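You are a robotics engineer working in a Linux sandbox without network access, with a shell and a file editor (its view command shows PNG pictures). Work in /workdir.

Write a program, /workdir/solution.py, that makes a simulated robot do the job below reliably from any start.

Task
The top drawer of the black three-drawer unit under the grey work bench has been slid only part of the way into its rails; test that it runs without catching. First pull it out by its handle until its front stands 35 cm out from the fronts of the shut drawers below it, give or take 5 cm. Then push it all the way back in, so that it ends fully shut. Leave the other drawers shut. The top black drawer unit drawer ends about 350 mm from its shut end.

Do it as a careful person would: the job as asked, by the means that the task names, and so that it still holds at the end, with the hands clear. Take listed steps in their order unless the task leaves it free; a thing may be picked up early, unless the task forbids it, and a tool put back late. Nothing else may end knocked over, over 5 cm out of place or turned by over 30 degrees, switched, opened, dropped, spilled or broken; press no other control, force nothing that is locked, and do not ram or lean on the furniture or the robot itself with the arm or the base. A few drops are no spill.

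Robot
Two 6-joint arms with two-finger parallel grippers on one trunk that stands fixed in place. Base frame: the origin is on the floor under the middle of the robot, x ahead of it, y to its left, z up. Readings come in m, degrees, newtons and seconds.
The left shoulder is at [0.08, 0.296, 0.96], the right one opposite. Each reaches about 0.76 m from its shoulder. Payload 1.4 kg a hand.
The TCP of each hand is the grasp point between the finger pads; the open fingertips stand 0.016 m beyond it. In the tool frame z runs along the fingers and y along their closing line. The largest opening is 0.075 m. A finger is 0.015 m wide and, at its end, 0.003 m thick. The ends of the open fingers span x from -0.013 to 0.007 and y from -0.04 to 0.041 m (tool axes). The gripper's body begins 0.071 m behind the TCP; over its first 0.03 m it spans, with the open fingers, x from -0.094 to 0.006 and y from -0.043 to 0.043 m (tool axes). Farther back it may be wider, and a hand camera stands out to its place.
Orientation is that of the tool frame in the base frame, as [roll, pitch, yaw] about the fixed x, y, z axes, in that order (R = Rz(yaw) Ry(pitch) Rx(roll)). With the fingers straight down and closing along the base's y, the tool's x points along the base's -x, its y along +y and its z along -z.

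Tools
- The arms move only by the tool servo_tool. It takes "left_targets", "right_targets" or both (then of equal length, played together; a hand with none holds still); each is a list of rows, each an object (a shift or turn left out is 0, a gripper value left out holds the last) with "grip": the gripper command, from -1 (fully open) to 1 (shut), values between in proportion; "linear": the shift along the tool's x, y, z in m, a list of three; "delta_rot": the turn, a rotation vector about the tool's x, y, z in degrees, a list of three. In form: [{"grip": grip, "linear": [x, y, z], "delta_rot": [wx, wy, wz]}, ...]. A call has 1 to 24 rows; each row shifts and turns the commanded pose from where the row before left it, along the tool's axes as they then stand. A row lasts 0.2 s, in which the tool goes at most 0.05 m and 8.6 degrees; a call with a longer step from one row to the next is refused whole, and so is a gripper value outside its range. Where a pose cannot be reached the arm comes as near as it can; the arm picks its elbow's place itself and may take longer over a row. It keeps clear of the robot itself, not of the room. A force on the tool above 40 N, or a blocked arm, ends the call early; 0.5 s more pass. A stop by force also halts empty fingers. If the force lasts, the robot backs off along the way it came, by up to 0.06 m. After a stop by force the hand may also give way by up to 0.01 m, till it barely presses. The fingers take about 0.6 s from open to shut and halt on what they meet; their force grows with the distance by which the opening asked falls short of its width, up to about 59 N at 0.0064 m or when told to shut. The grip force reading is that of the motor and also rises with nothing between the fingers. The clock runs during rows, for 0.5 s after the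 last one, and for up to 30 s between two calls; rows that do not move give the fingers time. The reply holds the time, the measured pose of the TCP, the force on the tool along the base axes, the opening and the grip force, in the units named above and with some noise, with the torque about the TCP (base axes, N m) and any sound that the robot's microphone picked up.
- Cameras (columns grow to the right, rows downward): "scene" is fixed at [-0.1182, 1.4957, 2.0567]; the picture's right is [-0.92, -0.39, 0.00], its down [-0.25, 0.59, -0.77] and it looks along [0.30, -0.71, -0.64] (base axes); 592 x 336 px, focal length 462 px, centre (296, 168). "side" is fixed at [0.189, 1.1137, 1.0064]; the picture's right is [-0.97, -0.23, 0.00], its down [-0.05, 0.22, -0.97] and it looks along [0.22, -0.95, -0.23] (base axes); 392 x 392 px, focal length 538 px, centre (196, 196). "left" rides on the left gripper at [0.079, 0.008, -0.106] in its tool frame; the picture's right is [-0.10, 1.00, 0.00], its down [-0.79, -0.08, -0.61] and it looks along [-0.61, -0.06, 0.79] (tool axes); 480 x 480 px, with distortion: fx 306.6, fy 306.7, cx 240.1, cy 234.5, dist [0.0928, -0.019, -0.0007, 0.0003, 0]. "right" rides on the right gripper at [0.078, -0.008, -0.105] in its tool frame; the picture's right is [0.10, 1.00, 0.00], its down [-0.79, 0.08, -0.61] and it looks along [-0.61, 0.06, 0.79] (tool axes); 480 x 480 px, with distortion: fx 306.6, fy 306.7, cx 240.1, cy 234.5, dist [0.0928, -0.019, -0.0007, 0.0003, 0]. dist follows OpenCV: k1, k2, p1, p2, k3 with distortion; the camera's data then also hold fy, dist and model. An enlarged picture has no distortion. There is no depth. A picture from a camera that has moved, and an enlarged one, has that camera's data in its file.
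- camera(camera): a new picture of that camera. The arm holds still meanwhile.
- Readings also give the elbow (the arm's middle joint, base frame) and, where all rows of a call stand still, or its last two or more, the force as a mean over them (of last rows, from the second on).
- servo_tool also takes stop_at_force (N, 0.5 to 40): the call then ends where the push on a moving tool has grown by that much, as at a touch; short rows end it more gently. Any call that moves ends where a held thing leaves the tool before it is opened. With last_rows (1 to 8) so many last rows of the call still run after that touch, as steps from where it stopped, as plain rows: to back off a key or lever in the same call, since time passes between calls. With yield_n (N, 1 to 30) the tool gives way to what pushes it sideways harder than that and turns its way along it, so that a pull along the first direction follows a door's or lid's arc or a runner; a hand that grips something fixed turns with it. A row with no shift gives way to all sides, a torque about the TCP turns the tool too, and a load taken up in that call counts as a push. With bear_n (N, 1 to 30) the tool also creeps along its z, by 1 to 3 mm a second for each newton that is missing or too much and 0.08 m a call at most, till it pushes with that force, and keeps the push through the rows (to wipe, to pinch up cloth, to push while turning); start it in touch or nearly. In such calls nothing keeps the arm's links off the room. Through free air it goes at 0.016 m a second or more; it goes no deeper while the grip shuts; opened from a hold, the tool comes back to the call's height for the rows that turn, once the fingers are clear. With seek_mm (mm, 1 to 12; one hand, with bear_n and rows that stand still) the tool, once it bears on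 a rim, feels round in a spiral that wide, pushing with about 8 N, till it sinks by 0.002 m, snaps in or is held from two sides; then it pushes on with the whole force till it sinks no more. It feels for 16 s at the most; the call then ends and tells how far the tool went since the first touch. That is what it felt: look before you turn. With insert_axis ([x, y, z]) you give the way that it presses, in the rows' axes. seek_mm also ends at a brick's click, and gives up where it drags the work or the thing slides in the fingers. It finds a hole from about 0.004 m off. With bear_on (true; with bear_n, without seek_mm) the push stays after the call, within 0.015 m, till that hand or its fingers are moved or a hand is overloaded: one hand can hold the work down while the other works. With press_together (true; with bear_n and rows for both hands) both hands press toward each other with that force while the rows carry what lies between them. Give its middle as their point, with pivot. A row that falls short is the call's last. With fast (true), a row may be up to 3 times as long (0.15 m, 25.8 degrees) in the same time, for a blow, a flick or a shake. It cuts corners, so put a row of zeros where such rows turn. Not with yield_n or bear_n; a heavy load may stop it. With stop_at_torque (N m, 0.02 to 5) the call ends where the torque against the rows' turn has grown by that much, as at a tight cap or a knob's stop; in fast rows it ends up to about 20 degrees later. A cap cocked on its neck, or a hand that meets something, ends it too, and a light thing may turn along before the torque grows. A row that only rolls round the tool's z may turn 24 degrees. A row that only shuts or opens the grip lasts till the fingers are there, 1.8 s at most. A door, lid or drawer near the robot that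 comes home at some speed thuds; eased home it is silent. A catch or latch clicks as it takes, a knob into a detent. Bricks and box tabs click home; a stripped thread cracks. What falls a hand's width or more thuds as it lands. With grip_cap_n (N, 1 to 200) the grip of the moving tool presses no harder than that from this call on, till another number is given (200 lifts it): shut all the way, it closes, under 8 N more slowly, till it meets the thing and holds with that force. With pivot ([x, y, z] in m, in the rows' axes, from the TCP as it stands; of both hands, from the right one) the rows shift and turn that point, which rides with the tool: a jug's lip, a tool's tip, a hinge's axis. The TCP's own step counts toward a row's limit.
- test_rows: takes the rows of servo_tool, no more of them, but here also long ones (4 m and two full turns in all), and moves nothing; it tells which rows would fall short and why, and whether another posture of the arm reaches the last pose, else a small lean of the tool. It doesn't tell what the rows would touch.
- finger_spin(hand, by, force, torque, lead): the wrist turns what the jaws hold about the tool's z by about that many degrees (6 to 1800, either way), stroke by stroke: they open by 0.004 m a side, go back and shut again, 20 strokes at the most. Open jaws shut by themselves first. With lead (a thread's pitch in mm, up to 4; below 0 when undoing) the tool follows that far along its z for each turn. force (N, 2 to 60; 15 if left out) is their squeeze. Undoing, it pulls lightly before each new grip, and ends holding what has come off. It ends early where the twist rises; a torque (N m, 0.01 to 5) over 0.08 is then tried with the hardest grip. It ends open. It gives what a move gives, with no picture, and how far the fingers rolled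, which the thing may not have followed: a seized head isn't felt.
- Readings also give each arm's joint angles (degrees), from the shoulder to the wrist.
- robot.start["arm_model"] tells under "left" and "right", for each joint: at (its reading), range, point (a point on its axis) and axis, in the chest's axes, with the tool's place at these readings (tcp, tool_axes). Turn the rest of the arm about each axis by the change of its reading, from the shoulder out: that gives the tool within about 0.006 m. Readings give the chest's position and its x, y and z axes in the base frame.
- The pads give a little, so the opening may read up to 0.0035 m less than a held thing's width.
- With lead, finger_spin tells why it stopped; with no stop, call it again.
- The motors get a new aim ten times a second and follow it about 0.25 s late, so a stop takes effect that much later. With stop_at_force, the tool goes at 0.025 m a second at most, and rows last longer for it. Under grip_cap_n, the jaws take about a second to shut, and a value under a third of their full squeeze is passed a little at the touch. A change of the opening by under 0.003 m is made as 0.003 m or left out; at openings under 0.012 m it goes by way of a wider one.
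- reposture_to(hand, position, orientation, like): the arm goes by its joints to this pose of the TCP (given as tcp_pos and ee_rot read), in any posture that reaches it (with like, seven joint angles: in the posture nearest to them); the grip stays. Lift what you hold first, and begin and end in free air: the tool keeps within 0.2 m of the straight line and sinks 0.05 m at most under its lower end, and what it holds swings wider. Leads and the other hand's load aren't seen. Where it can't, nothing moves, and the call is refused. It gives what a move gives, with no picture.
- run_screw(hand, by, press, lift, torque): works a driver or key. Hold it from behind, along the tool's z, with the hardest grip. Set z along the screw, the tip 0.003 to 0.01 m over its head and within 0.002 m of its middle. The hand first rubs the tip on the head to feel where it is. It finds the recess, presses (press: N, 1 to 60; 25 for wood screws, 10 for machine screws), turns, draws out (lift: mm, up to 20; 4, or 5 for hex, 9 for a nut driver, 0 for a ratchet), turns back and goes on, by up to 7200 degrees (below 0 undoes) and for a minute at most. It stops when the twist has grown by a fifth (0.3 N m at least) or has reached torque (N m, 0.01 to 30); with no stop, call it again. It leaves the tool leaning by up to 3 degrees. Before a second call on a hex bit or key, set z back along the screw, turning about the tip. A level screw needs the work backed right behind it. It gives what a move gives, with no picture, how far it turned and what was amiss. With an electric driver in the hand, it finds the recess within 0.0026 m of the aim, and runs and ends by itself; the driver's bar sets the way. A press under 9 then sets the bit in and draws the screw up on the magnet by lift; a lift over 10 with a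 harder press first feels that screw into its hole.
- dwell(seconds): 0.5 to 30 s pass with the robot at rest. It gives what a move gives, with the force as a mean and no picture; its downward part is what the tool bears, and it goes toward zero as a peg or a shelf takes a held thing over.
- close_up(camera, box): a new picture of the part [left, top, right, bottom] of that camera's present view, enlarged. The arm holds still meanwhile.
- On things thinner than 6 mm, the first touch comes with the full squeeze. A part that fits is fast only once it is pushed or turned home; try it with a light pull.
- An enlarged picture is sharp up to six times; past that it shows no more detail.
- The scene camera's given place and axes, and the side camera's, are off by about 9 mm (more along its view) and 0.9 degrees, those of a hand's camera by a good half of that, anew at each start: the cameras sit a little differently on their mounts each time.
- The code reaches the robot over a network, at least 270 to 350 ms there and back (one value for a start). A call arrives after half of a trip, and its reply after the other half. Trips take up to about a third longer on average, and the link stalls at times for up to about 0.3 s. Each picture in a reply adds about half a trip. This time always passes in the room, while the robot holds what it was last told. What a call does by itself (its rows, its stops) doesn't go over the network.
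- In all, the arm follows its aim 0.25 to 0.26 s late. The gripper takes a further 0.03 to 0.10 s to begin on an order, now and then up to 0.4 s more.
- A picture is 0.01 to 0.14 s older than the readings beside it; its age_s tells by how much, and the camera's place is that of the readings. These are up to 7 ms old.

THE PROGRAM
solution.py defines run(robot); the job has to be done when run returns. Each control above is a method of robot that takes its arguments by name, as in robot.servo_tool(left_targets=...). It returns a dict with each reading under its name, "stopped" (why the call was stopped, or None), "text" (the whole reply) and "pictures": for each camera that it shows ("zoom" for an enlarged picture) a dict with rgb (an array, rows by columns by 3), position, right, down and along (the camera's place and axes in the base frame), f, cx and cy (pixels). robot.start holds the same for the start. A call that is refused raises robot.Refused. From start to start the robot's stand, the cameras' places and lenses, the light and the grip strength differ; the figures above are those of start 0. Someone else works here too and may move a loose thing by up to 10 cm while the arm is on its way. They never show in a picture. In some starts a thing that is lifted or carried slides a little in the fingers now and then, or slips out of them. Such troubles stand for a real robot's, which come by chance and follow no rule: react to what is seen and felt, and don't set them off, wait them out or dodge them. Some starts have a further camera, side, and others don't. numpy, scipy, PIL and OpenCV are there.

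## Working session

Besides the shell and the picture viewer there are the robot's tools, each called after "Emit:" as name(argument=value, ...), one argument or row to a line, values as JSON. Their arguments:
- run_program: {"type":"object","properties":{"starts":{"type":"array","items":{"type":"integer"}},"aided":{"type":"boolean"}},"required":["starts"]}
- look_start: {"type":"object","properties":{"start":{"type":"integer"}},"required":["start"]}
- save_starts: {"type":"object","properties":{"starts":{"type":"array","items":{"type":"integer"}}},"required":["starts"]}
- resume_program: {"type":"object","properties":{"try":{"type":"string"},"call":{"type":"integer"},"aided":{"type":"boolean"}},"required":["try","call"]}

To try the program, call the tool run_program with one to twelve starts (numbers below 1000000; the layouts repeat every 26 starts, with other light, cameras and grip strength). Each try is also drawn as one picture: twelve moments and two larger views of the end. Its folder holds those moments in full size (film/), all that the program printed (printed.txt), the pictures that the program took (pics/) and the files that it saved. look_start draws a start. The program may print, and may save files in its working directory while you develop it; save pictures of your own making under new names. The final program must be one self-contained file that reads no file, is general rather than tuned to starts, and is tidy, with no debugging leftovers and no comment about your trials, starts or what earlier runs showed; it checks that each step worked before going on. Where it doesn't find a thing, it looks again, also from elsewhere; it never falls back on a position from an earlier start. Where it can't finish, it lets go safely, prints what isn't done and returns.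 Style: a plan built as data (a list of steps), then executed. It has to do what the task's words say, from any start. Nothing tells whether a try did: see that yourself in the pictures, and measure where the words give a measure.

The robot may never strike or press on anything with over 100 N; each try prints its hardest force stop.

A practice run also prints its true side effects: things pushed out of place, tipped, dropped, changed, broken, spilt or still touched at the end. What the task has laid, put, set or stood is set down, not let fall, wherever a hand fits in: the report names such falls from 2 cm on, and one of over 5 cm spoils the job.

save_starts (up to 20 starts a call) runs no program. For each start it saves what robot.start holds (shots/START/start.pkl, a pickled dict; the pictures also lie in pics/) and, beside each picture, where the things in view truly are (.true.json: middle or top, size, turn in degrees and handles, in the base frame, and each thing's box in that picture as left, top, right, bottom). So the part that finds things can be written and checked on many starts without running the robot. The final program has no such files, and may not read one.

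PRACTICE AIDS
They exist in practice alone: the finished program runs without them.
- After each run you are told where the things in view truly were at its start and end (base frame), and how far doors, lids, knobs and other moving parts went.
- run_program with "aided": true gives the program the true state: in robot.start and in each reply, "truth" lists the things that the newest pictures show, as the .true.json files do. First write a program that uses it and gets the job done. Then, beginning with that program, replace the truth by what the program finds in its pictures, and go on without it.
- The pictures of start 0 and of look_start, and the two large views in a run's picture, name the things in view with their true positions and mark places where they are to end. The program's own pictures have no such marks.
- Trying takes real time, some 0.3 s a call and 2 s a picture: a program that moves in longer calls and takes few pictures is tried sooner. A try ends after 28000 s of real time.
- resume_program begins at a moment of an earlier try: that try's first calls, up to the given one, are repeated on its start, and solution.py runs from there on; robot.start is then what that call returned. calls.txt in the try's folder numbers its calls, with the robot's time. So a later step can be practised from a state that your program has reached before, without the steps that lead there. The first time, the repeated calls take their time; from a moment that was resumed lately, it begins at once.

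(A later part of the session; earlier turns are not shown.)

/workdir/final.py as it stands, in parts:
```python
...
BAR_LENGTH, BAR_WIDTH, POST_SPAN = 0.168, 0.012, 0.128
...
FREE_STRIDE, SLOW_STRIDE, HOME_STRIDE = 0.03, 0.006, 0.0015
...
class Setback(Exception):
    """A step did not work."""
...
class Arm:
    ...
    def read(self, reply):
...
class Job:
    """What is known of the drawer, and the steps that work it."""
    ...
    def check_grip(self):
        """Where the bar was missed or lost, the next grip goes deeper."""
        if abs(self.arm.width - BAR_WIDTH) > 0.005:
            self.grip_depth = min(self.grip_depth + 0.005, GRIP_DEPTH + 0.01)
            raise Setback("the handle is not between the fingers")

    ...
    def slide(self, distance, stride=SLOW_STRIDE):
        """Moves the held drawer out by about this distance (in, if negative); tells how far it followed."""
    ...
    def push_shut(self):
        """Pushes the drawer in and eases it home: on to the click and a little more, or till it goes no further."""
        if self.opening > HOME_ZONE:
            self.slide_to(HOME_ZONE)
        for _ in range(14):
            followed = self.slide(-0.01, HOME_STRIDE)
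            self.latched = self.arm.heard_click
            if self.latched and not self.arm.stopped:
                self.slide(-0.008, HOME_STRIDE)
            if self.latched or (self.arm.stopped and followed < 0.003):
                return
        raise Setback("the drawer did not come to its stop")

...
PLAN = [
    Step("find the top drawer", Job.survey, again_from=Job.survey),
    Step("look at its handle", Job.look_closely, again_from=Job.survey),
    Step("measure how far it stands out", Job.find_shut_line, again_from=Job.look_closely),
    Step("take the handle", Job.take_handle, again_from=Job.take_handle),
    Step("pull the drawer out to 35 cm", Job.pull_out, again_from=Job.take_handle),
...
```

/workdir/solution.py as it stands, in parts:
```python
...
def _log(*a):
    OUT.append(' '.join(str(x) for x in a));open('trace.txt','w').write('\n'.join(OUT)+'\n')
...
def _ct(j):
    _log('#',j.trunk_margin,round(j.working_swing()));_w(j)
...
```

View /tmp/a.png

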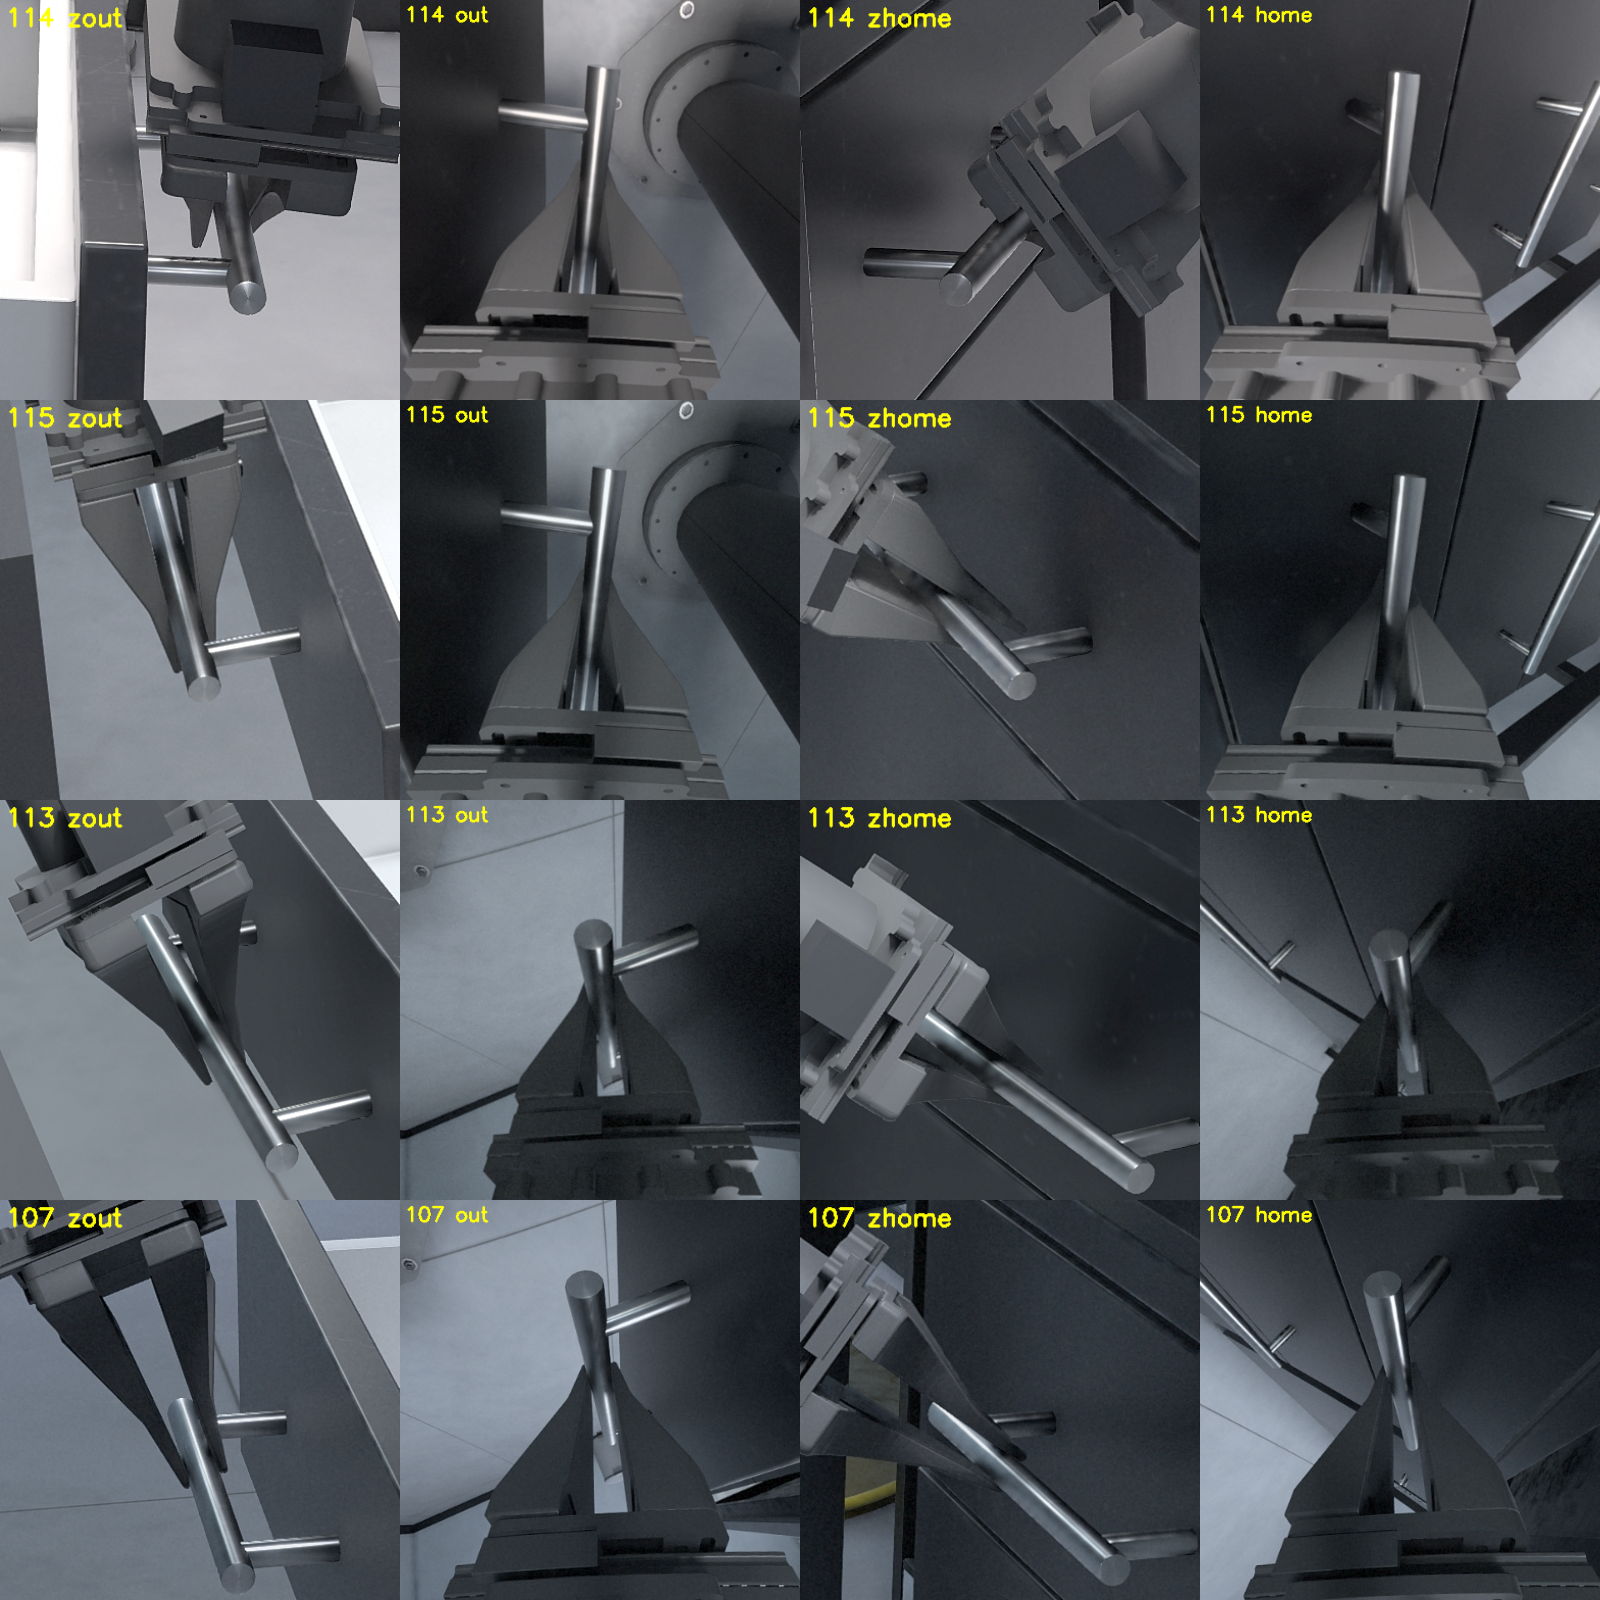

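```bash
cd /workdir && for d in runs/012_* runs/013_*; do echo $d; grep -A1 -B1 click $d/trace.txt | cut -c1-125; done
```

```text
runs/012_start100
push_shut/slide 74.2 l [0.6091 0.0684 0.5771] err [-3.  0.  0.] [-0.3  0.3  1.1] dip 36 F [-4.6  2.4  4. ] w 0.0116 [ 34  99 
push_shut/slide 76.5 l [0.6169 0.068  0.5771] err [-5. -1.  0.] [-0.4  0.5  0.9] dip 36 F [-10.2   3.    6.5] w 0.0116 [ 33 1
push_shut/slide 78.9 l [0.6168 0.0683 0.5777] err [-15.   0.   1.] [1.7 0.1 3.9] dip 35 F [ 2.9 -3.5 -0.7] w 0.0116 [ 34 103 
runs/012_start101
push_shut/slide 65.6 r [ 0.6487 -0.0536  0.5987] err [-2.  0.  1.] [ 0.4  0.1 -0.5] dip 36 F [ 1.9  1.1 -1.3] w 0.0118 [ 24  
push_shut/slide 67.9 r [ 0.6559 -0.0537  0.598 ] err [-5.  0. -1.] [ 0.4  0.5 -0.3] dip 36 F [-16.9  -7.1  11.3] w 0.0118 [ 2
push_shut/slide 69.1 r [ 0.6558 -0.0529  0.5981] err [-15.   1.   0.] [ 0.3  1.  -0.2] dip 36 F [-2.7 -0.2  2.2] w 0.0118 [ 2
runs/012_start102
runs/012_start103
push_shut/slide 70.6 r [ 0.6536 -0.0526  0.596 ] err [-3.  0.  0.] [-1.  -0.2 -0.2] dip 36 F [-4.5 -1.7  3.8] w 0.0116 [ 25  
push_shut/slide 73.1 r [ 0.6594 -0.0517  0.5961] err [-7.  1.  0.] [-1.4  0.  -0.4] dip 36 F [ 2.9  1.9 -0.3] w 0.0119 [ 25  
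push_shut/slide 75.1 r [ 0.6599 -0.0525  0.596 ] err [-9. -1. -0.] [-1.7  0.3 -0.9] dip 36 F [-1.   0.7  0.2] w 0.0119 [ 25  
runs/012_start104
push_shut/slide 63.2 l [0.6481 0.0383 0.6015] err [-2. -1.  0.] [-1.2  0.6  1.4] dip 35 F [-0.1 -1.   0.4] w 0.0118 [ 27  96 
push_shut/slide 65.4 l [0.6512 0.0381 0.6014] err [-8. -1. -0.] [-1.   0.7  1.8] dip 36 F [-0.1 -0.5  1.1] w 0.0118 [ 27  97 
push_shut/slide 67.2 l [0.6513 0.038  0.6014] err [-10.  -0.   0.] [-0.7  0.9  2. ] dip 37 F [-3.5  1.   1.7] w 0.0118 [ 27  
runs/012_start105
push_shut/slide 67.4 r [ 0.5459 -0.0622  0.5878] err [-2.  1.  0.] [ 1.3 -1.1 -1.2] dip 36 F [-5.4 -4.6  4.9] w 0.0117 [ 42  
push_shut/slide 69.7 r [ 0.5553 -0.0619  0.5881] err [-3.  1.  0.] [ 1.4 -0.3 -1.1] dip 37 F [-9.2 -6.3  6.6] w 0.0117 [ 41 1
push_shut/slide 72.0 r [ 0.5558 -0.0628  0.5879] err [-13.  -1.  -0.] [-0.1 -0.3 -2.5] dip 36 F [-14.6  -5.1   8.9] w 0.0117 
runs/012_start106
push_shut/slide 66.8 r [ 0.5568 -0.0532  0.5849] err [ 0.  2. -0.] [ 1.1 -0.2 -0. ] dip 36 F [-2.1 -3.2  2.3] w 0.0112 [ 41  
push_shut/slide 69.0 r [ 0.5641 -0.0544  0.5851] err [-2. -1.  0.] [ 0.5  0.3 -0.6] dip 36 F [-7.1 -4.2  5.5] w 0.0112 [ 40 1
push_shut/slide 71.2 r [ 0.5651 -0.0553  0.5844] err [-11.  -1.  -1.] [-0.6  0.2 -1.7] dip 36 F [-14.2  -6.5   9.3] w 0.0112 
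runs/012_start107
push_shut/slide 96.1 l [0.6332 0.0385 0.6027] err [-5. -0.  1.] [-0.1  1.6  0.6] dip 35 F [-5.4  2.   6.1] w 0.0112 [ 29  94 
push_shut/slide 98.4 l [0.6439 0.0385 0.6029] err [-4. -0.  0.] [-0.2  1.2  0.3] dip 35 F [-8.5  4.4  5.7] w 0.0112 [ 28  95 
push_shut/slide 99.9 l [0.6445 0.0376 0.6029] err [-14.  -1.   0.] [0.6 1.2 1.1] dip 36 F [ 1.2 -1.7 -0.1] w 0.0112 [ 28  96 
runs/012_start108
push_shut/slide 67.9 l [0.6023 0.0391 0.5878] err [-3.  0.  0.] [0.3 0.  0.8] dip 36 F [-6.   2.8  5.3] w 0.0112 [ 36  97   0
push_shut/slide 70.1 l [0.6145 0.0382 0.5879] err [-1. -1.  0.] [-0.5  0.2 -0.2] dip 36 F [-6.9  4.2  4.1] w 0.0112 [ 35  98 
push_shut/slide 72.4 l [0.6161 0.0395 0.5872] err [-10.   1.  -1.] [1.3 1.  2. ] dip 37 F [-22.7  10.4  19. ] w 0.0112 [ 35 1
runs/012_start109
push_shut/slide 63.6 r [ 0.5361 -0.0431  0.5988] err [-2.  0.  1.] [ 1.3 -0.8 -1.5] dip 36 F [-7.5 -5.2  5. ] w 0.0117 [ 44  
push_shut/slide 65.8 r [ 0.5486 -0.0429  0.5998] err [0. 0. 1.] [ 1.9 -0.3 -0.6] dip 36 F [-5.4 -4.7  5. ] w 0.0117 [ 43  99 
push_shut/slide 68.0 r [ 0.5534 -0.0446  0.6003] err [-5. -1.  0.] [ 1.1 -0.1 -1.5] dip 36 F [-9.8 -5.7  7.2] w 0.0117 [ 42 1
runs/012_start5
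push_shut/slide 64.9 r [ 0.5249 -0.0443  0.6024] err [-10.   0.   0.] [-1.1  0.9 -0.3] dip 35 F [-10.8  -4.9   8.8] w 0.0119 
push_shut/slide 67.2 r [ 0.5411 -0.0445  0.6031] err [-3.  0.  1.] [ 0.7 -0.  -0.7] dip 35 F [-7.2 -4.4  4.4] w 0.0115 [ 44  
push_shut/slide 69.5 r [ 0.5455 -0.045   0.6036] err [-9. -0.  1.] [-0.6  0.3 -1.2] dip 36 F [-7.4 -1.   3.6] w 0.0119 [ 43  
runs/012_start7
push_shut/slide 70.6 r [ 0.615  -0.018   0.5774] err [-2.  0.  0.] [ 1.   0.7 -1.2] dip 36 F [-4.1 -1.1  2.7] w 0.0117 [ 33  
push_shut/slide 72.7 r [ 0.6164 -0.0177  0.5772] err [-10.   0.  -0.] [ 0.7  0.6 -1.8] dip 36 F [-4.7 -2.3  4.1] w 0.0117 [ 3
let_go/relax 73.7 r [ 0.6164 -0.0177  0.5772] err [0. 0. 0.] [0. 0. 0.] dip 36 F [-5.  -2.2  4.3] w 0.0117 [ 33 100   0  55 -
runs/013_start100
push_shut/slide 82.5 l [0.6229 0.0672 0.572 ] err [-2. -1.  0.] [-0.6  0.4  0.6] dip 36 F [-4.4  1.3  4. ] w 0.0107 [ 32 102 
push_shut/slide 85.4 l [0.6245 0.0678 0.5723] err [-11.   0.   0.] [0.9 0.3 2.7] dip 36 F [-2.7  0.8  2.5] w 0.0107 [ 33 105 
let_go/relax 86.5 l [0.6245 0.0677 0.5722] err [ 0. -0. -0.] [0. 0. 0.] dip 36 F [-2.7  1.6  2.6] w 0.0107 [ 33 105   0  43 -
runs/013_start102
push_shut/slide 69.7 r [ 0.5456 -0.0485  0.5928] err [-7. -0. -0.] [-0.3 -0.3 -0.9] dip 36 F [-6.8 -3.4  5.3] w 0.0113 [ 42  
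push_shut/slide 72.2 r [ 0.5616 -0.047   0.5928] err [-1.  1.  0.] [ 0.4 -0.1  0. ] dip 36 F [-6.3 -5.9  5.7] w 0.0113 [ 41  
push_shut/slide 74.5 r [ 0.5631 -0.0484  0.5926] err [-8. -1. -0.] [-0.9  0.4 -1.3] dip 36 F [-11.3  -5.4   8.7] w 0.0113 [ 4
runs/013_start107
push_shut/slide 70.8 l [0.6441 0.0451 0.5952] err [ 0. -1.  0.] [-0.6  0.3  0.9] dip 36 F [-7.7  5.2  7.2] w 0.0115 [ 26  96 
push_shut/slide 73.5 l [0.6537 0.0453 0.5956] err [0. 0. 0.] [-0.7  0.   0.9] dip 36 F [-10.8   4.5   7.3] w 0.0117 [ 26  98 
push_shut/slide 75.7 l [0.6541 0.0459 0.5958] err [-8.  0.  0.] [-0.5 -0.2  1.3] dip 36 F [-3.8  0.3  2.7] w 0.0117 [ 26  98 
runs/013_start110
push_shut/slide 80.6 l [0.6683 0.0491 0.572 ] err [1. 1. 2.] [-0.5  0.2  0.8] dip 36 F [ 0.7 -1.  -0.3] w 0.0117 [ 23 107   0
push_shut/slide 82.8 l [0.6707 0.048  0.5716] err [-7. -1. -0.] [-0.7 -0.1  0.8] dip 36 F [-10.6   4.8   8.1] w 0.0117 [ 23 1
let_go/relax 83.9 l [0.6712 0.0488 0.572 ] err [1. 1. 0.] [ 0.  -0.   0.1] dip 36 F [-5.9  2.2  3.9] w 0.0117 [ 23 108   0  3
runs/013_start111
push_shut/slide 72.2 r [0.6103 0.0007 0.5778] err [-1.  1.  0.] [ 0.7  0.3 -1.1] dip 36 F [-2.9 -1.1  2.9] w 0.0117 [ 35 100 
push_shut/slide 74.9 r [0.6158 0.0009 0.5778] err [-5.  0.  0.] [ 0.7  0.5 -1.3] dip 36 F [-3.6 -2.2  3.3] w 0.0117 [ 34 101 
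let_go/relax 75.9 r [0.6162 0.0006 0.5777] err [ 0. -0. -0.] [0. 0. 0.] dip 36 F [-3.5 -1.6  3.4] w 0.0117 [ 34 101   0  52 -
runs/013_start112
push_shut/slide 71.8 r [ 0.5362 -0.0383  0.5957] err [-8.  0.  0.] [-0.  -0.7 -1.3] dip 36 F [-8.3 -4.2  5. ] w 0.0118 [ 44  
push_shut/slide 74.4 r [ 0.5539 -0.0368  0.596 ] err [-1.  2.  0.] [1.1 0.2 0.1] dip 37 F [-6.1 -6.1  4.4] w 0.0118 [ 43  99 
push_shut/slide 76.8 r [ 0.5556 -0.0383  0.5958] err [-7. -1. -0.] [ 0.1  0.5 -0.8] dip 36 F [-6.9 -1.9  4.1] w 0.0118 [ 43 1
runs/013_start113
push_shut/slide 81.2 l [0.6679 0.0377 0.5839] err [-3. -1.  0.] [0.3 0.8 0.1] dip 36 F [-6.4  2.1  5.3] w 0.0104 [ 26 105   0
push_shut/slide 84.2 l [0.6757 0.0372 0.5839] err [-5. -1.  0.] [0.3 0.5 0.2] dip 36 F [ 3.7 -1.9 -2. ] w 0.0106 [ 26 108   0
let_go/relax 85.3 l [0.6754 0.0375 0.5844] err [-0.  0.  1.] [-0.4 -0.9 -0.1] dip 35 F [ 9.4 -4.  -5.8] w 0.0106 [ 25 108   0
runs/013_start114
push_shut/slide 81.4 r [ 0.5766 -0.0595  0.5744] err [-1.  1. -0.] [-0.   0.4  0.2] dip 36 F [-3.9 -3.5  4.8] w 0.0095 [ 38 1
push_shut/slide 84.0 r [ 0.5815 -0.0599  0.574 ] err [-6. -0. -0.] [-1.1  0.5 -0.9] dip 36 F [-11.9  -6.2   8.9] w 0.0095 [ 3
push_shut/slide 86.7 r [ 0.5824 -0.06    0.574 ] err [-13.  -0.   0.] [-1.8  0.5 -1.9] dip 36 F [-16.4  -5.4  12.3] w 0.0092 
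runs/013_start115
push_shut/slide 78.9 r [ 0.5713 -0.0594  0.5719] err [-5.  0. -0.] [-1.   0.2 -0.5] dip 36 F [-4.9 -1.6  4.4] w 0.0094 [ 39 1
push_shut/slide 81.5 r [ 0.5829 -0.0588  0.5715] err [-4.  0. -0.] [-0.3  0.6  0.3] dip 36 F [-7.1 -6.   5.9] w 0.0094 [ 38 1
push_shut/slide 83.8 r [ 0.5838 -0.0597  0.5719] err [-11.  -1.   0.] [-2.1 -0.  -1.8] dip 35 F [-18.1  -7.3  14. ] w 0.0094 
runs/013_start116
push_shut/slide 69.3 l [0.6581 0.0717 0.6009] err [-1.  1.  0.] [-0.5  0.5  0.7] dip 36 F [-4.   1.   2.6] w 0.0116 [ 21  95 
push_shut/slide 72.2 l [0.6627 0.0708 0.6006] err [-7. -1. -0.] [-0.6  1.3  0.1] dip 37 F [ 1.1 -0.9 -0.3] w 0.0116 [ 21  96 
let_go/relax 73.2 l [0.6626 0.0708 0.6007] err [-0.  0.  0.] [ 0.  -0.2 -0. ] dip 37 F [ 3.  -2.3 -1.9] w 0.0116 [ 21  96   0
runs/013_start5
push_shut/slide 71.6 r [ 0.5474 -0.0406  0.5974] err [7. 3. 1.] [ 2.4 -1.2 -0.4] dip 36 F [-2.4 -5.5  2.4] w 0.0119 [ 43  99 
push_shut/slide 74.2 r [ 0.5533 -0.0418  0.5979] err [ 2. -1.  0.] [ 1.8 -0.3 -1. ] dip 37 F [-10.1  -9.2   7.6] w 0.0119 [ 4
push_shut/slide 76.7 r [ 0.5562 -0.0429  0.5981] err [-3. -1.  0.] [ 1.4 -0.1 -1.6] dip 36 F [-8.5 -5.4  5.7] w 0.0119 [ 42 1
runs/013_start7
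push_shut/slide 73.6 r [ 0.6185 -0.0112  0.5742] err [-2.  1.  0.] [ 0.7  0.4 -0.2] dip 36 F [ 1.  -0.2 -0.4] w 0.0117 [ 33 1
push_shut/slide 76.0 r [ 0.6215 -0.0116  0.5743] err [-9. -1.  0.] [ 0.3  0.6 -0.8] dip 36 F [-1.7 -0.9  1.5] w 0.0117 [ 33 1
let_go/relax 77.0 r [ 0.6215 -0.0115  0.5743] err [0. 0. 0.] [0.1 0.  0.1] dip 36 F [-2.8  0.1  2.1] w 0.0117 [ 33 102   0  5
```

```bash
cd /workdir && cp final.py final_v3.py && python3 - <<'E'
s=open('final.py').read()
s=s.replace("self.slide(-0.008, HOME_STRIDE)","self.slide(-0.007, HOME_STRIDE / 2)")
s=s.replace("if abs(self.arm.width - BAR_WIDTH) > 0.005:","if not BAR_WIDTH / 3 < self.arm.width < 1.5 * BAR_WIDTH:")
open('final.py','w').write(s)
E
cat > faults.txt <<'E'

# ---- practice: make each of the program's own checks fail once
RETRIES=10
DONE=set()
def once(k):
    if k in DONE: return False
    DONE.add(k);_log('# FAULT',k);return True
_sl=Job.slide
def _s2(j,d,*a):
    if d<0 and once('far'): raise Setback('test far')
    if d<0 and j.opening<0.12 and once('mid'): raise Setback('test mid')
    return _sl(j,d,*a)
Job.slide=_s2
_cf=Job.check_flush
def _f2(j):
    _cf(j)
    if once('flush'): raise Setback('test flush')
PLAN[7]=PLAN[7]._replace(action=_f2)
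def _t2(j):
    if once('travel'): j.farthest=j.farthest+[0.08,0,0]
    _ct(j)
PLAN[8]=PLAN[8]._replace(action=_t2)
E
cat final.py dbg.txt faults.txt > solution.py
```

```text
(no output)
```

Emit:
run_program(
  starts=[102,107,111,113,114,5],
)

```text
start 102: the program ran to its end; ended at 203 s after 146 calls; force stops 0; side effects: none; picture: runs/014_start102/film.png
truly, at the start (base frame, m): top black drawer unit drawer middle [0.614, -0.03, 0.571], slid to 0.2 (shut 0.0, open 0.485); masking tape middle [0.578, -0.08, 0.565], turned -90.0 degrees
truly, at the end (base frame, m): top black drawer unit drawer middle [0.814, -0.03, 0.571], slid to 0.0002 (shut 0.0, open 0.485)
truly, parts that move: top black drawer unit drawer slides from 0 (shut) to 485 (open) mm: 200 at the start, -0 to 331.2 on the way, 0.2 at the end; middle black drawer unit drawer slides from 0 (shut) to 485 (open) mm: 0 at the start, 0 to 0 on the way, 0 at the end
The top drawer stands 20.1 cm out.
Pulled out to 33.4 cm.
Could not push it shut: test far.
Could not take the handle: the right hand did not get to [ 0.226 -0.046  0.588].
Could not take the handle: the right hand did not get to [ 0.228 -0.046  0.588].
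Could not take the handle: the right hand did not get to [ 0.228 -0.047  0.588].
Could not take the handle: the right hand did not get to [ 0.23  -0.047  0.588].
Could not take the handle: the right hand did not get to [ 0.232 -0.046  0.588].
Could not take the handle: the right hand did not get to [ 0.235 -0.046  0.588].
Could not take the handle: the right hand did not get to [ 0.237 -0.046  0.588].
Could not take the handle: the right hand did not get to [ 0.242 -0.046  0.587].
Could not push it shut: test mid.
The top handle is in line with the lower ones to 3 mm.
Could not see that the drawer is shut: test flush.
Not done: take the handle; pull the drawer out to 35 cm; push it shut; let go of the handle; see that the drawer is shut; check how far it ran; bring the hand clear.

start 107: the program ran to its end; ended at 230 s after 152 calls; force stops 0; side effects: none; picture: runs/014_start107/film.png
truly, at the start (base frame, m): top black drawer unit drawer middle [0.714, 0.02, 0.571], slid to 0.2 (shut 0.0, open 0.485); masking tape middle [0.678, -0.03, 0.565], turned -90.0 degrees
truly, at the end (base frame, m): top black drawer unit drawer middle [0.914, 0.02, 0.571], slid to 0.0 (shut 0.0, open 0.485)
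truly, parts that move: top black drawer unit drawer slides from 0 (shut) to 485 (open) mm: 200 at the start, -0 to 355.4 on the way, 0 at the end; middle black drawer unit drawer slides from 0 (shut) to 485 (open) mm: 0 at the start, 0 to 0 on the way, 0 at the end
The top drawer stands 20.9 cm out.
Pulled out to 34.5 cm.
Could not push it shut: test far.
Could not push it shut: test mid.
The top handle is in line with the lower ones to 5 mm.
Could not see that the drawer is shut: test flush.
The top handle is in line with the lower ones to 4 mm.
Could not check how far it ran: the drawer had stood 24.0 cm out.
Could not take the handle: the handle is not between the fingers.
Pulled out to 34.9 cm.
The top handle is in line with the lower ones to 4 mm.
The drawer ran 35.2 cm to its stop; it took about 13 N at most.
Done: the top drawer ran out and back in, and is shut.

start 111: the program ran to its end; ended at 114 s after 75 calls; force stops 0; side effects: none; picture: runs/014_start111/film.png
truly, at the start (base frame, m): top black drawer unit drawer middle [0.664, 0.02, 0.571], slid to 0.2 (shut 0.0, open 0.485); masking tape middle [0.628, -0.03, 0.565], turned -90.0 degrees
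truly, at the end (base frame, m): top black drawer unit drawer middle [0.849, 0.02, 0.571], slid to 0.0156 (shut 0.0, open 0.485)
truly, parts that move: top black drawer unit drawer slides from 0 (shut) to 485 (open) mm: 200 at the start, 15.6 to 344.1 on the way, 15.6 at the end; middle black drawer unit drawer slides from 0 (shut) to 485 (open) mm: 0 at the start, 0 to 0 on the way, 0 at the end
The top drawer stands 20.0 cm out.
Pulled out to 34.7 cm.
Could not push it shut: test far.
Could not push it shut: test mid.
Could not take the handle: the handle is not between the fingers.
Could not take the handle: the handle is not between the fingers.
Could not let go of the handle: the right hand did not get to [ 0.517 -0.003  0.671].
Not done: take the handle; pull the drawer out to 35 cm; push it shut; let go of the handle; see that the drawer is shut; check how far it ran; bring the hand clear.

start 113: the program ran to its end; ended at 224 s after 150 calls; force stops 1, the hardest at 40 N; side effects: none; picture: runs/014_start113/film.png
truly, at the start (base frame, m): top black drawer unit drawer middle [0.714, 0.02, 0.571], slid to 0.2 (shut 0.0, open 0.485); masking tape middle [0.678, -0.03, 0.565], turned -90.0 degrees
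truly, at the end (base frame, m): top black drawer unit drawer middle [0.914, 0.02, 0.571], slid to 0.0002 (shut 0.0, open 0.485)
truly, parts that move: top black drawer unit drawer slides from 0 (shut) to 485 (open) mm: 200 at the start, -0 to 354.3 on the way, 0.2 at the end; middle black drawer unit drawer slides from 0 (shut) to 485 (open) mm: 0 at the start, 0 to 0 on the way, 0 at the end
The top drawer stands 19.2 cm out.
Pulled out to 34.8 cm.
Could not push it shut: test far.
Could not push it shut: test mid.
The top handle is in line with the lower ones to 4 mm.
Could not see that the drawer is shut: test flush.
The top handle is in line with the lower ones to 3 mm.
Could not check how far it ran: the drawer had stood 27.8 cm out.
Pulled out to 35.0 cm.
The top handle is in line with the lower ones to 4 mm.
The drawer ran 34.7 cm to its stop; it took about 11 N at most.
Done: the top drawer ran out and back in, and is shut.

start 114: the program ran to its end; ended at 281 s after 195 calls; force stops 0; side effects: none; picture: runs/014_start114/film.png
truly, at the start (base frame, m): top black drawer unit drawer middle [0.614, -0.03, 0.571], slid to 0.2 (shut 0.0, open 0.485); masking tape middle [0.578, -0.08, 0.565], turned -90.0 degrees
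truly, at the end (base frame, m): top black drawer unit drawer middle [0.814, -0.03, 0.571], slid to -0.0 (shut 0.0, open 0.485)
truly, parts that move: top black drawer unit drawer slides from 0 (shut) to 485 (open) mm: 200 at the start, -0 to 338.6 on the way, -0 at the end; middle black drawer unit drawer slides from 0 (shut) to 485 (open) mm: 0 at the start, 0 to 0 on the way, 0 at the end
The top drawer stands 19.6 cm out.
Pulled out to 34.0 cm.
Could not push it shut: test far.
Could not take the handle: the right hand did not get to [ 0.233 -0.064  0.575].
Could not take the handle: the right hand did not get to [ 0.243 -0.065  0.577].
Could not push it shut: test mid.
The top handle is in line with the lower ones to 6 mm.
Could not see that the drawer is shut: test flush.
The top handle is in line with the lower ones to 2 mm.
Could not check how far it ran: the drawer had stood 26.1 cm out.
Could not pull the drawer out to 35 cm: the drawer did not run on from -0 cm out.
Pulled out to 34.8 cm.
The top handle is in line with the lower ones to 5 mm.
The drawer ran 35.5 cm to its stop; it took about 9 N at most.
Done: the top drawer ran out and back in, and is shut.

start 5: the program ran to its end; ended at 158 s after 126 calls; force stops 0; side effects: none; picture: runs/014_start5/film.png
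truly, at the start (base frame, m): top black drawer unit drawer middle [0.614, -0.03, 0.571], slid to 0.2 (shut 0.0, open 0.485); masking tape middle [0.578, -0.08, 0.565], turned -90.0 degrees
truly, at the end (base frame, m): top black drawer unit drawer middle [0.542, -0.03, 0.571], slid to 0.2721 (shut 0.0, open 0.485)
truly, parts that move: top black drawer unit drawer slides from 0 (shut) to 485 (open) mm: 200 at the start, 199.9 to 329.7 on the way, 272.1 at the end
The top drawer stands 20.8 cm out.
Pulled out to 34.2 cm.
Could not push it shut: test far.
Could not take the handle: the right hand did not get to [ 0.228 -0.039  0.587].
Could not take the handle: the right hand did not get to [ 0.232 -0.041  0.583].
Could not take the handle: the right hand did not get to [ 0.239 -0.04   0.587].
Could not take the handle: the right hand did not get to [ 0.249 -0.04   0.587].
Could not take the handle: the right hand did not get to [ 0.259 -0.04   0.587].
Could not take the handle: the right hand did not get to [ 0.268 -0.041  0.589].
Could not take the handle: the top handle was not seen from close by.
Could not take the handle: the top handle was not seen from close by.
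Could not take the handle: the top handle was not seen from close by.
Could not take the handle: the top handle was not seen from close by.
Not done: take the handle; pull the drawer out to 35 cm; push it shut; let go of the handle; see that the drawer is shut; check how far it ran; bring the hand clear.
```

```bash
cd /workdir && awk '/FAULT far/{f=1} f' runs/014_start102/trace.txt | head -22 | cut -c1-420; echo; awk '/FAULT far/{f=1} f' runs/014_start5/trace.txt | sed -n '1,12p;45,70p' | cut -c1-400
```

```text
# FAULT far
let_go/relax 44.2 r [ 0.2259 -0.0465  0.5895] err [ 0. -0.  0.] [-0.1 -0.1  0. ] dip 89 F [0.8 2.8 0.4] w 0.0117 [ 65  74   0  93  26  98 -27] 
let_go/set_grip 45.5 r [ 0.2234 -0.0478  0.5897] err [-2. -1.  1.] [-0.4  0.7  0. ] dip 90 F [-1.1  0.   0.3] w 0.0378 [ 65  74   0  93  27  97 -27] 
let_go/travel 47.7 r [ 0.2269 -0.0462  0.6867] err [ 0.  0. -2.] [-0.4  0.2  0. ] dip 89 F [ 0.9  3.2 -3.1] w 0.0378 [ 64  55   0 102  35  97 -27] 
pictures_from/travel 49.6 r [ 0.1546 -0.0472  0.683 ] err [4. 1. 2.] [ 0.3 -0.6 -0.3] dip 112 F [ 0.2 -2.2  2.4] w 0.0 [ 66  58   0 101  42  76 -31] 
  SEEN (array([ 0.225 , -0.0215,  0.5988]), 2.7, 0.52)
take_handle/travel 51.9 r [ 0.221  -0.0476  0.6404] err [-0.  0.  3.] [0.  0.6 0.3] dip 90 F [-2.4 -0.9  3.6] w 0.0476 [ 65  63   0  99  30  97 -27] 
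take_handle/travel 54.3 r [ 0.2218 -0.0522  0.6326] err [-5. -5. 48.] [-3.1  1.3  0.6] dip 89 F [-0.5 -0.3  0.6] w 0.0476 [ 66  66   0  97  32  99 -26] {'stopped in row 7 (right hand)': "the force on the tool changed by as much as was asked; the commanded pose now lies on the row's line, as far along as the tool got"}
let_go/relax 55.4 r [ 0.2219 -0.0518  0.6325] err [ 0.  0. -0.] [ 0.1 -0.1  0. ] dip 89 F [-0.4 -0.5  0.4] w 0.0476 [ 66  66   0  97  32  99 -26] 
let_go/set_grip 56.6 r [ 0.223  -0.0497  0.6315] err [ 1.  3. -1.] [ 0.7 -0.3  0.1] dip 89 F [-0.2  1.1 -0.7] w 0.0374 [ 66  66   0  97  31  99 -26] 
let_go/travel 58.8 r [ 0.2218 -0.0505  0.727 ] err [ 2.  2. -6.] [ 0.7 -0.6  0.2] dip 90 F [ 1.8  4.4 -2.9] w 0.0374 [ 65  48   0 104  40  97 -27] 
pictures_from/travel 60.7 r [ 0.1573 -0.0443  0.6842] err [ 5.  5. -0.] [ 1.5 -0.6 -0.1] dip 111 F [-0.7 -3.4  3.2] w 0.0 [ 66  58   0 100  42  77 -32] 
  SEEN (array([ 0.2263, -0.0214,  0.5991]), 2.7, 0.52)
take_handle/travel 62.9 r [ 0.2216 -0.0464  0.6405] err [1. 5. 1.] [1.4 0.3 0.2] dip 89 F [-2.1 -3.3  2.2] w 0.0484 [ 65  63   0  99  30  97 -26] 
take_handle/travel 65.4 r [ 0.2225 -0.0498  0.6309] err [-5.  2. 44.] [-0.5  0.8 -0. ] dip 88 F [0.7 2.8 0.8] w 0.0484 [ 66  66   0  98  30  98 -26] {'stopped in row 7 (right hand)': "the force on the tool changed by as much as was asked; the commanded pose now lies on the row's line, as far along as the tool got"}
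let_go/relax 66.4 r [ 0.2225 -0.0494  0.629 ] err [ 0.  0. -2.] [ 1.  -0.4  0. ] dip 88 F [ 0.4  2.8 -1.1] w 0.0484 [ 66  65   0  99  28  98 -26] 
let_go/set_grip 67.6 r [ 0.2225 -0.0495  0.6291] err [ 0.  0. -2.] [ 1.  -0.4  0. ] dip 88 F [-0.9  0.1 -0.7] w 0.0374 [ 66  65   0  99  28  99 -26] 
let_go/travel 69.8 r [ 0.2179 -0.053   0.726 ] err [-2. -3. -5.] [ 1.1 -0.4 -0.3] dip 90 F [-0.7 -0.2 -1.9] w 0.0374 [ 65  47   0 105  40  96 -27] 
pictures_from/travel 71.6 r [ 0.1583 -0.0413  0.6834] err [ 2.  3. -1.] [ 1.9 -1.  -0.4] dip 110 F [-0.7 -2.9  2.8] w 0.0 [ 66  58   0 100  42  77 -31] 
  SEEN (array([ 0.2269, -0.0218,  0.5992]), 2.7, 0.54)
take_handle/travel 73.8 r [ 0.2255 -0.0463  0.6407] err [0. 3. 1.] [ 1.8 -0.   0.1] dip 89 F [-1.1 -2.8  3.3] w 0.0484 [ 65  63   0  99  30  97 -27] 
take_handle/travel 76.5 r [ 0.2253 -0.0513  0.6339] err [-3. -1. 47.] [-2.2 -0.4  0.1] dip 87 F [-0.6  0.9  2.8] w 0.0484 [ 66  67   0  96  33 100 -25] {'stopped in row 8 (right hand)': "the force on the tool changed by as much as was asked; the commanded pose now lies on the row's line, as far along as the tool got"}

# FAULT far
let_go/relax 44.6 r [ 0.2165 -0.0386  0.5931] err [ 0. -0.  0.] [-0.  -0.1 -0.1] dip 89 F [ 0.6 -0.1 -0.1] w 0.0119 [ 66  74   0  91  29  97 -21] 
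let_go/set_grip 45.8 r [ 0.2127 -0.0396  0.5941] err [-4. -1.  1.] [-0.5  0.6 -0.1] dip 90 F [-0.5 -0.8  0. ] w 0.0378 [ 66  74   0  91  30  96 -21] 
let_go/travel 48.2 r [ 0.2153 -0.0378  0.6887] err [ 1.  0. -4.] [-0.4 -0.3  0.6] dip 90 F [ 1.8  3.7 -3.3] w 0.0378 [ 65  56   0  99  38  95 -21] 
pictures_from/travel 50.4 r [ 0.2111 -0.0444  0.694 ] err [-0. -2. -3.] [-0.9 -0.2  0.1] dip 91 F [ 0.8  2.7 -2.7] w 0.0598 [ 64  53   0 103  36  94 -20] 
  SEEN (array([ 0.2285, -0.014 ,  0.5976]), -2.4, 0.58)
take_handle/travel 52.6 r [ 0.2248 -0.0362  0.6447] err [1. 1. 4.] [ 0.3  0.1 -0.6] dip 87 F [-0.6 -3.4  2.7] w 0.0477 [ 65  63   0  98  30  98 -21] 
take_handle/travel 55.5 r [ 0.2223 -0.0417  0.6314] err [-6. -2. 49.] [-2.   0.7  0.1] dip 86 F [-0.2  1.9  0.8] w 0.0477 [ 66  67   0  95  32 100 -20] {'stopped in row 9 (right hand)': "the force on the tool changed by as much as was asked; the commanded pose now lies on the row's line, as far along as the tool got"}
let_go/relax 56.5 r [ 0.2223 -0.0414  0.6295] err [ 0.  0. -2.] [ 1.  -0.2 -0.1] dip 85 F [-0.5  2.3  0.8] w 0.0477 [ 66  67   0  96  31 100 -20] 
let_go/set_grip 57.8 r [ 0.2237 -0.0407  0.6277] err [ 1.  1. -4.] [ 1.7 -0.3 -0. ] dip 85 F [-0.2  2.6 -1.5] w 0.0376 [ 66  66   0  96  29 100 -21] 
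let_go/travel 60.2 r [ 0.2173 -0.0407  0.7247] err [ 4.  1. -6.] [ 2.1 -0.8 -0.1] dip 89 F [ 1.   3.1 -3.3] w 0.0376 [ 65  49   0 102  41  96 -22] 
pictures_from/travel 62.2 r [ 0.1537 -0.0354  0.6841] err [7. 2. 0.] [ 2.5 -1.9 -0.8] dip 109 F [-0.9 -3.   1.2] w 0.0 [ 67  57   0 100  40  77 -25] 
let_go/travel 115.1 r [ 0.2333 -0.0399  0.7157] err [ 1.  2. -7.] [ 1.6 -0.1  0.1] dip 84 F [ 1.6  4.2 -3. ] w 0.0371 [ 65  51   0 101  39 101 -21] 
pictures_from/travel 117.2 r [ 0.1698 -0.0364  0.6823] err [ 3.  4. -1.] [ 2.2 -0.3 -0.1] dip 104 F [-1.  -3.7  3.3] w 0.0 [ 66  56   0 101  39  81 -25] 
  SEEN None
pictures_from/travel 119.7 r [ 0.227  -0.0473  0.6781] err [-4.  1. -8.] [0.8 1.1 0.5] dip 85 F [ 0.5  0.  -1.8] w 0.0603 [ 65  56   0 103  32 100 -21] 
  SEEN (array([ 0.2664, -0.0158,  0.599 ]), -2.7, 0.56)
take_handle/travel 121.8 r [ 0.2564 -0.0341  0.6446] err [-1.  7. -1.] [2.1 0.6 0.5] dip 77 F [-3.6 -3.5  4.8] w 0.0482 [ 64  63   0  97  26 107 -20] 
take_handle/travel 125.3 r [ 0.274  -0.0431  0.6207] err [ 4.  5. 31.] [-1.1 -3.2 -0.7] dip 69 F [ 1.4 -0.4  0.2] w 0.0482 [ 65  71   0  92  26 116 -17] {'stopped in row 10 (right hand)': "the force on the tool changed by as much as was asked; the commanded pose now lies on the row's line, as far along as the tool got"}
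let_go/relax 126.5 r [ 0.2745 -0.0415  0.62  ] err [ 1.  2. -1.] [ 0.4 -0.1  0. ] dip 69 F [-0.4 -0.3 -0.6] w 0.0482 [ 65  71   0  92  26 116 -17] 
let_go/set_grip 127.5 r [ 0.2754 -0.0398  0.6195] err [ 1.  3. -1.] [ 0.8 -0.2  0.3] dip 68 F [-0.5  0.6  0.1] w 0.0373 [ 65  71   0  92  25 116 -17] 
let_go/travel 129.8 r [ 0.2479 -0.0377  0.7112] err [ 3.  5. -5.] [ 0.7 -0.1  0.5] dip 80 F [ 1.7  4.4 -3.2] w 0.0373 [ 65  52   0 100  37 105 -20] 
pictures_from/travel 131.9 r [ 0.1748 -0.0358  0.6819] err [5. 7. 1.] [ 1.8 -0.4  0.1] dip 103 F [-2.2 -4.   4.3] w 0.0 [ 66  56   0 101  38  82 -24] 
  SEEN None
pictures_from/travel 134.4 r [ 0.233  -0.0495  0.6796] err [-1.  3. -5.] [0.4 1.1 0.9] dip 84 F [ 1.3  3.8 -3.4] w 0.0596 [ 64  55   0 103  31 101 -22] 
  SEEN None
pictures_from/travel 137.9 r [ 0.1775 -0.0356  0.6814] err [5. 5. 1.] [ 1.8 -0.1  0.2] dip 102 F [-0.4 -2.4 -0.2] w 0.0 [ 66  56   0 101  37  83 -23] 
  SEEN None
pictures_from/travel 140.4 r [ 0.2335 -0.0494  0.6788] err [-1.  1. -5.] [0.5 1.3 0.6] dip 84 F [ 1.1  4.1 -1.8] w 0.0601 [ 64  55   0 104  31 101 -21] 
  SEEN None
pictures_from/travel 143.9 r [ 0.1787 -0.0327  0.6826] err [6. 7. 2.] [ 2.1 -0.5 -0.1] dip 101 F [0.6 0.2 1. ] w 0.0 [ 66  56   0 101  37  84 -23] 
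  SEEN None
pictures_from/travel 146.5 r [ 0.2307 -0.05    0.6784] err [-2.  2. -5.] [0.3 1.2 0.6] dip 84 F [ 0.  -2.   0.3] w 0.0598 [ 65  56   0 103  32 101 -21] 
  SEEN None
pictures_from/travel 150.0 r [ 0.1797 -0.0349  0.6829] err [5. 5. 2.] [ 1.7 -0.5  0.1] dip 101 F [-2.4 -4.3  3.4] w 0.0 [ 66  56   0 101  37  84 -24] 
  SEEN None
pictures_from/travel 152.6 r [ 0.2328 -0.0488  0.6781] err [-1.  1. -5.] [0.5 1.1 0.7] dip 84 F [ 2.   4.2 -3.3] w 0.0596 [ 64  56   0 103  31 101 -22] 
  SEEN None
```

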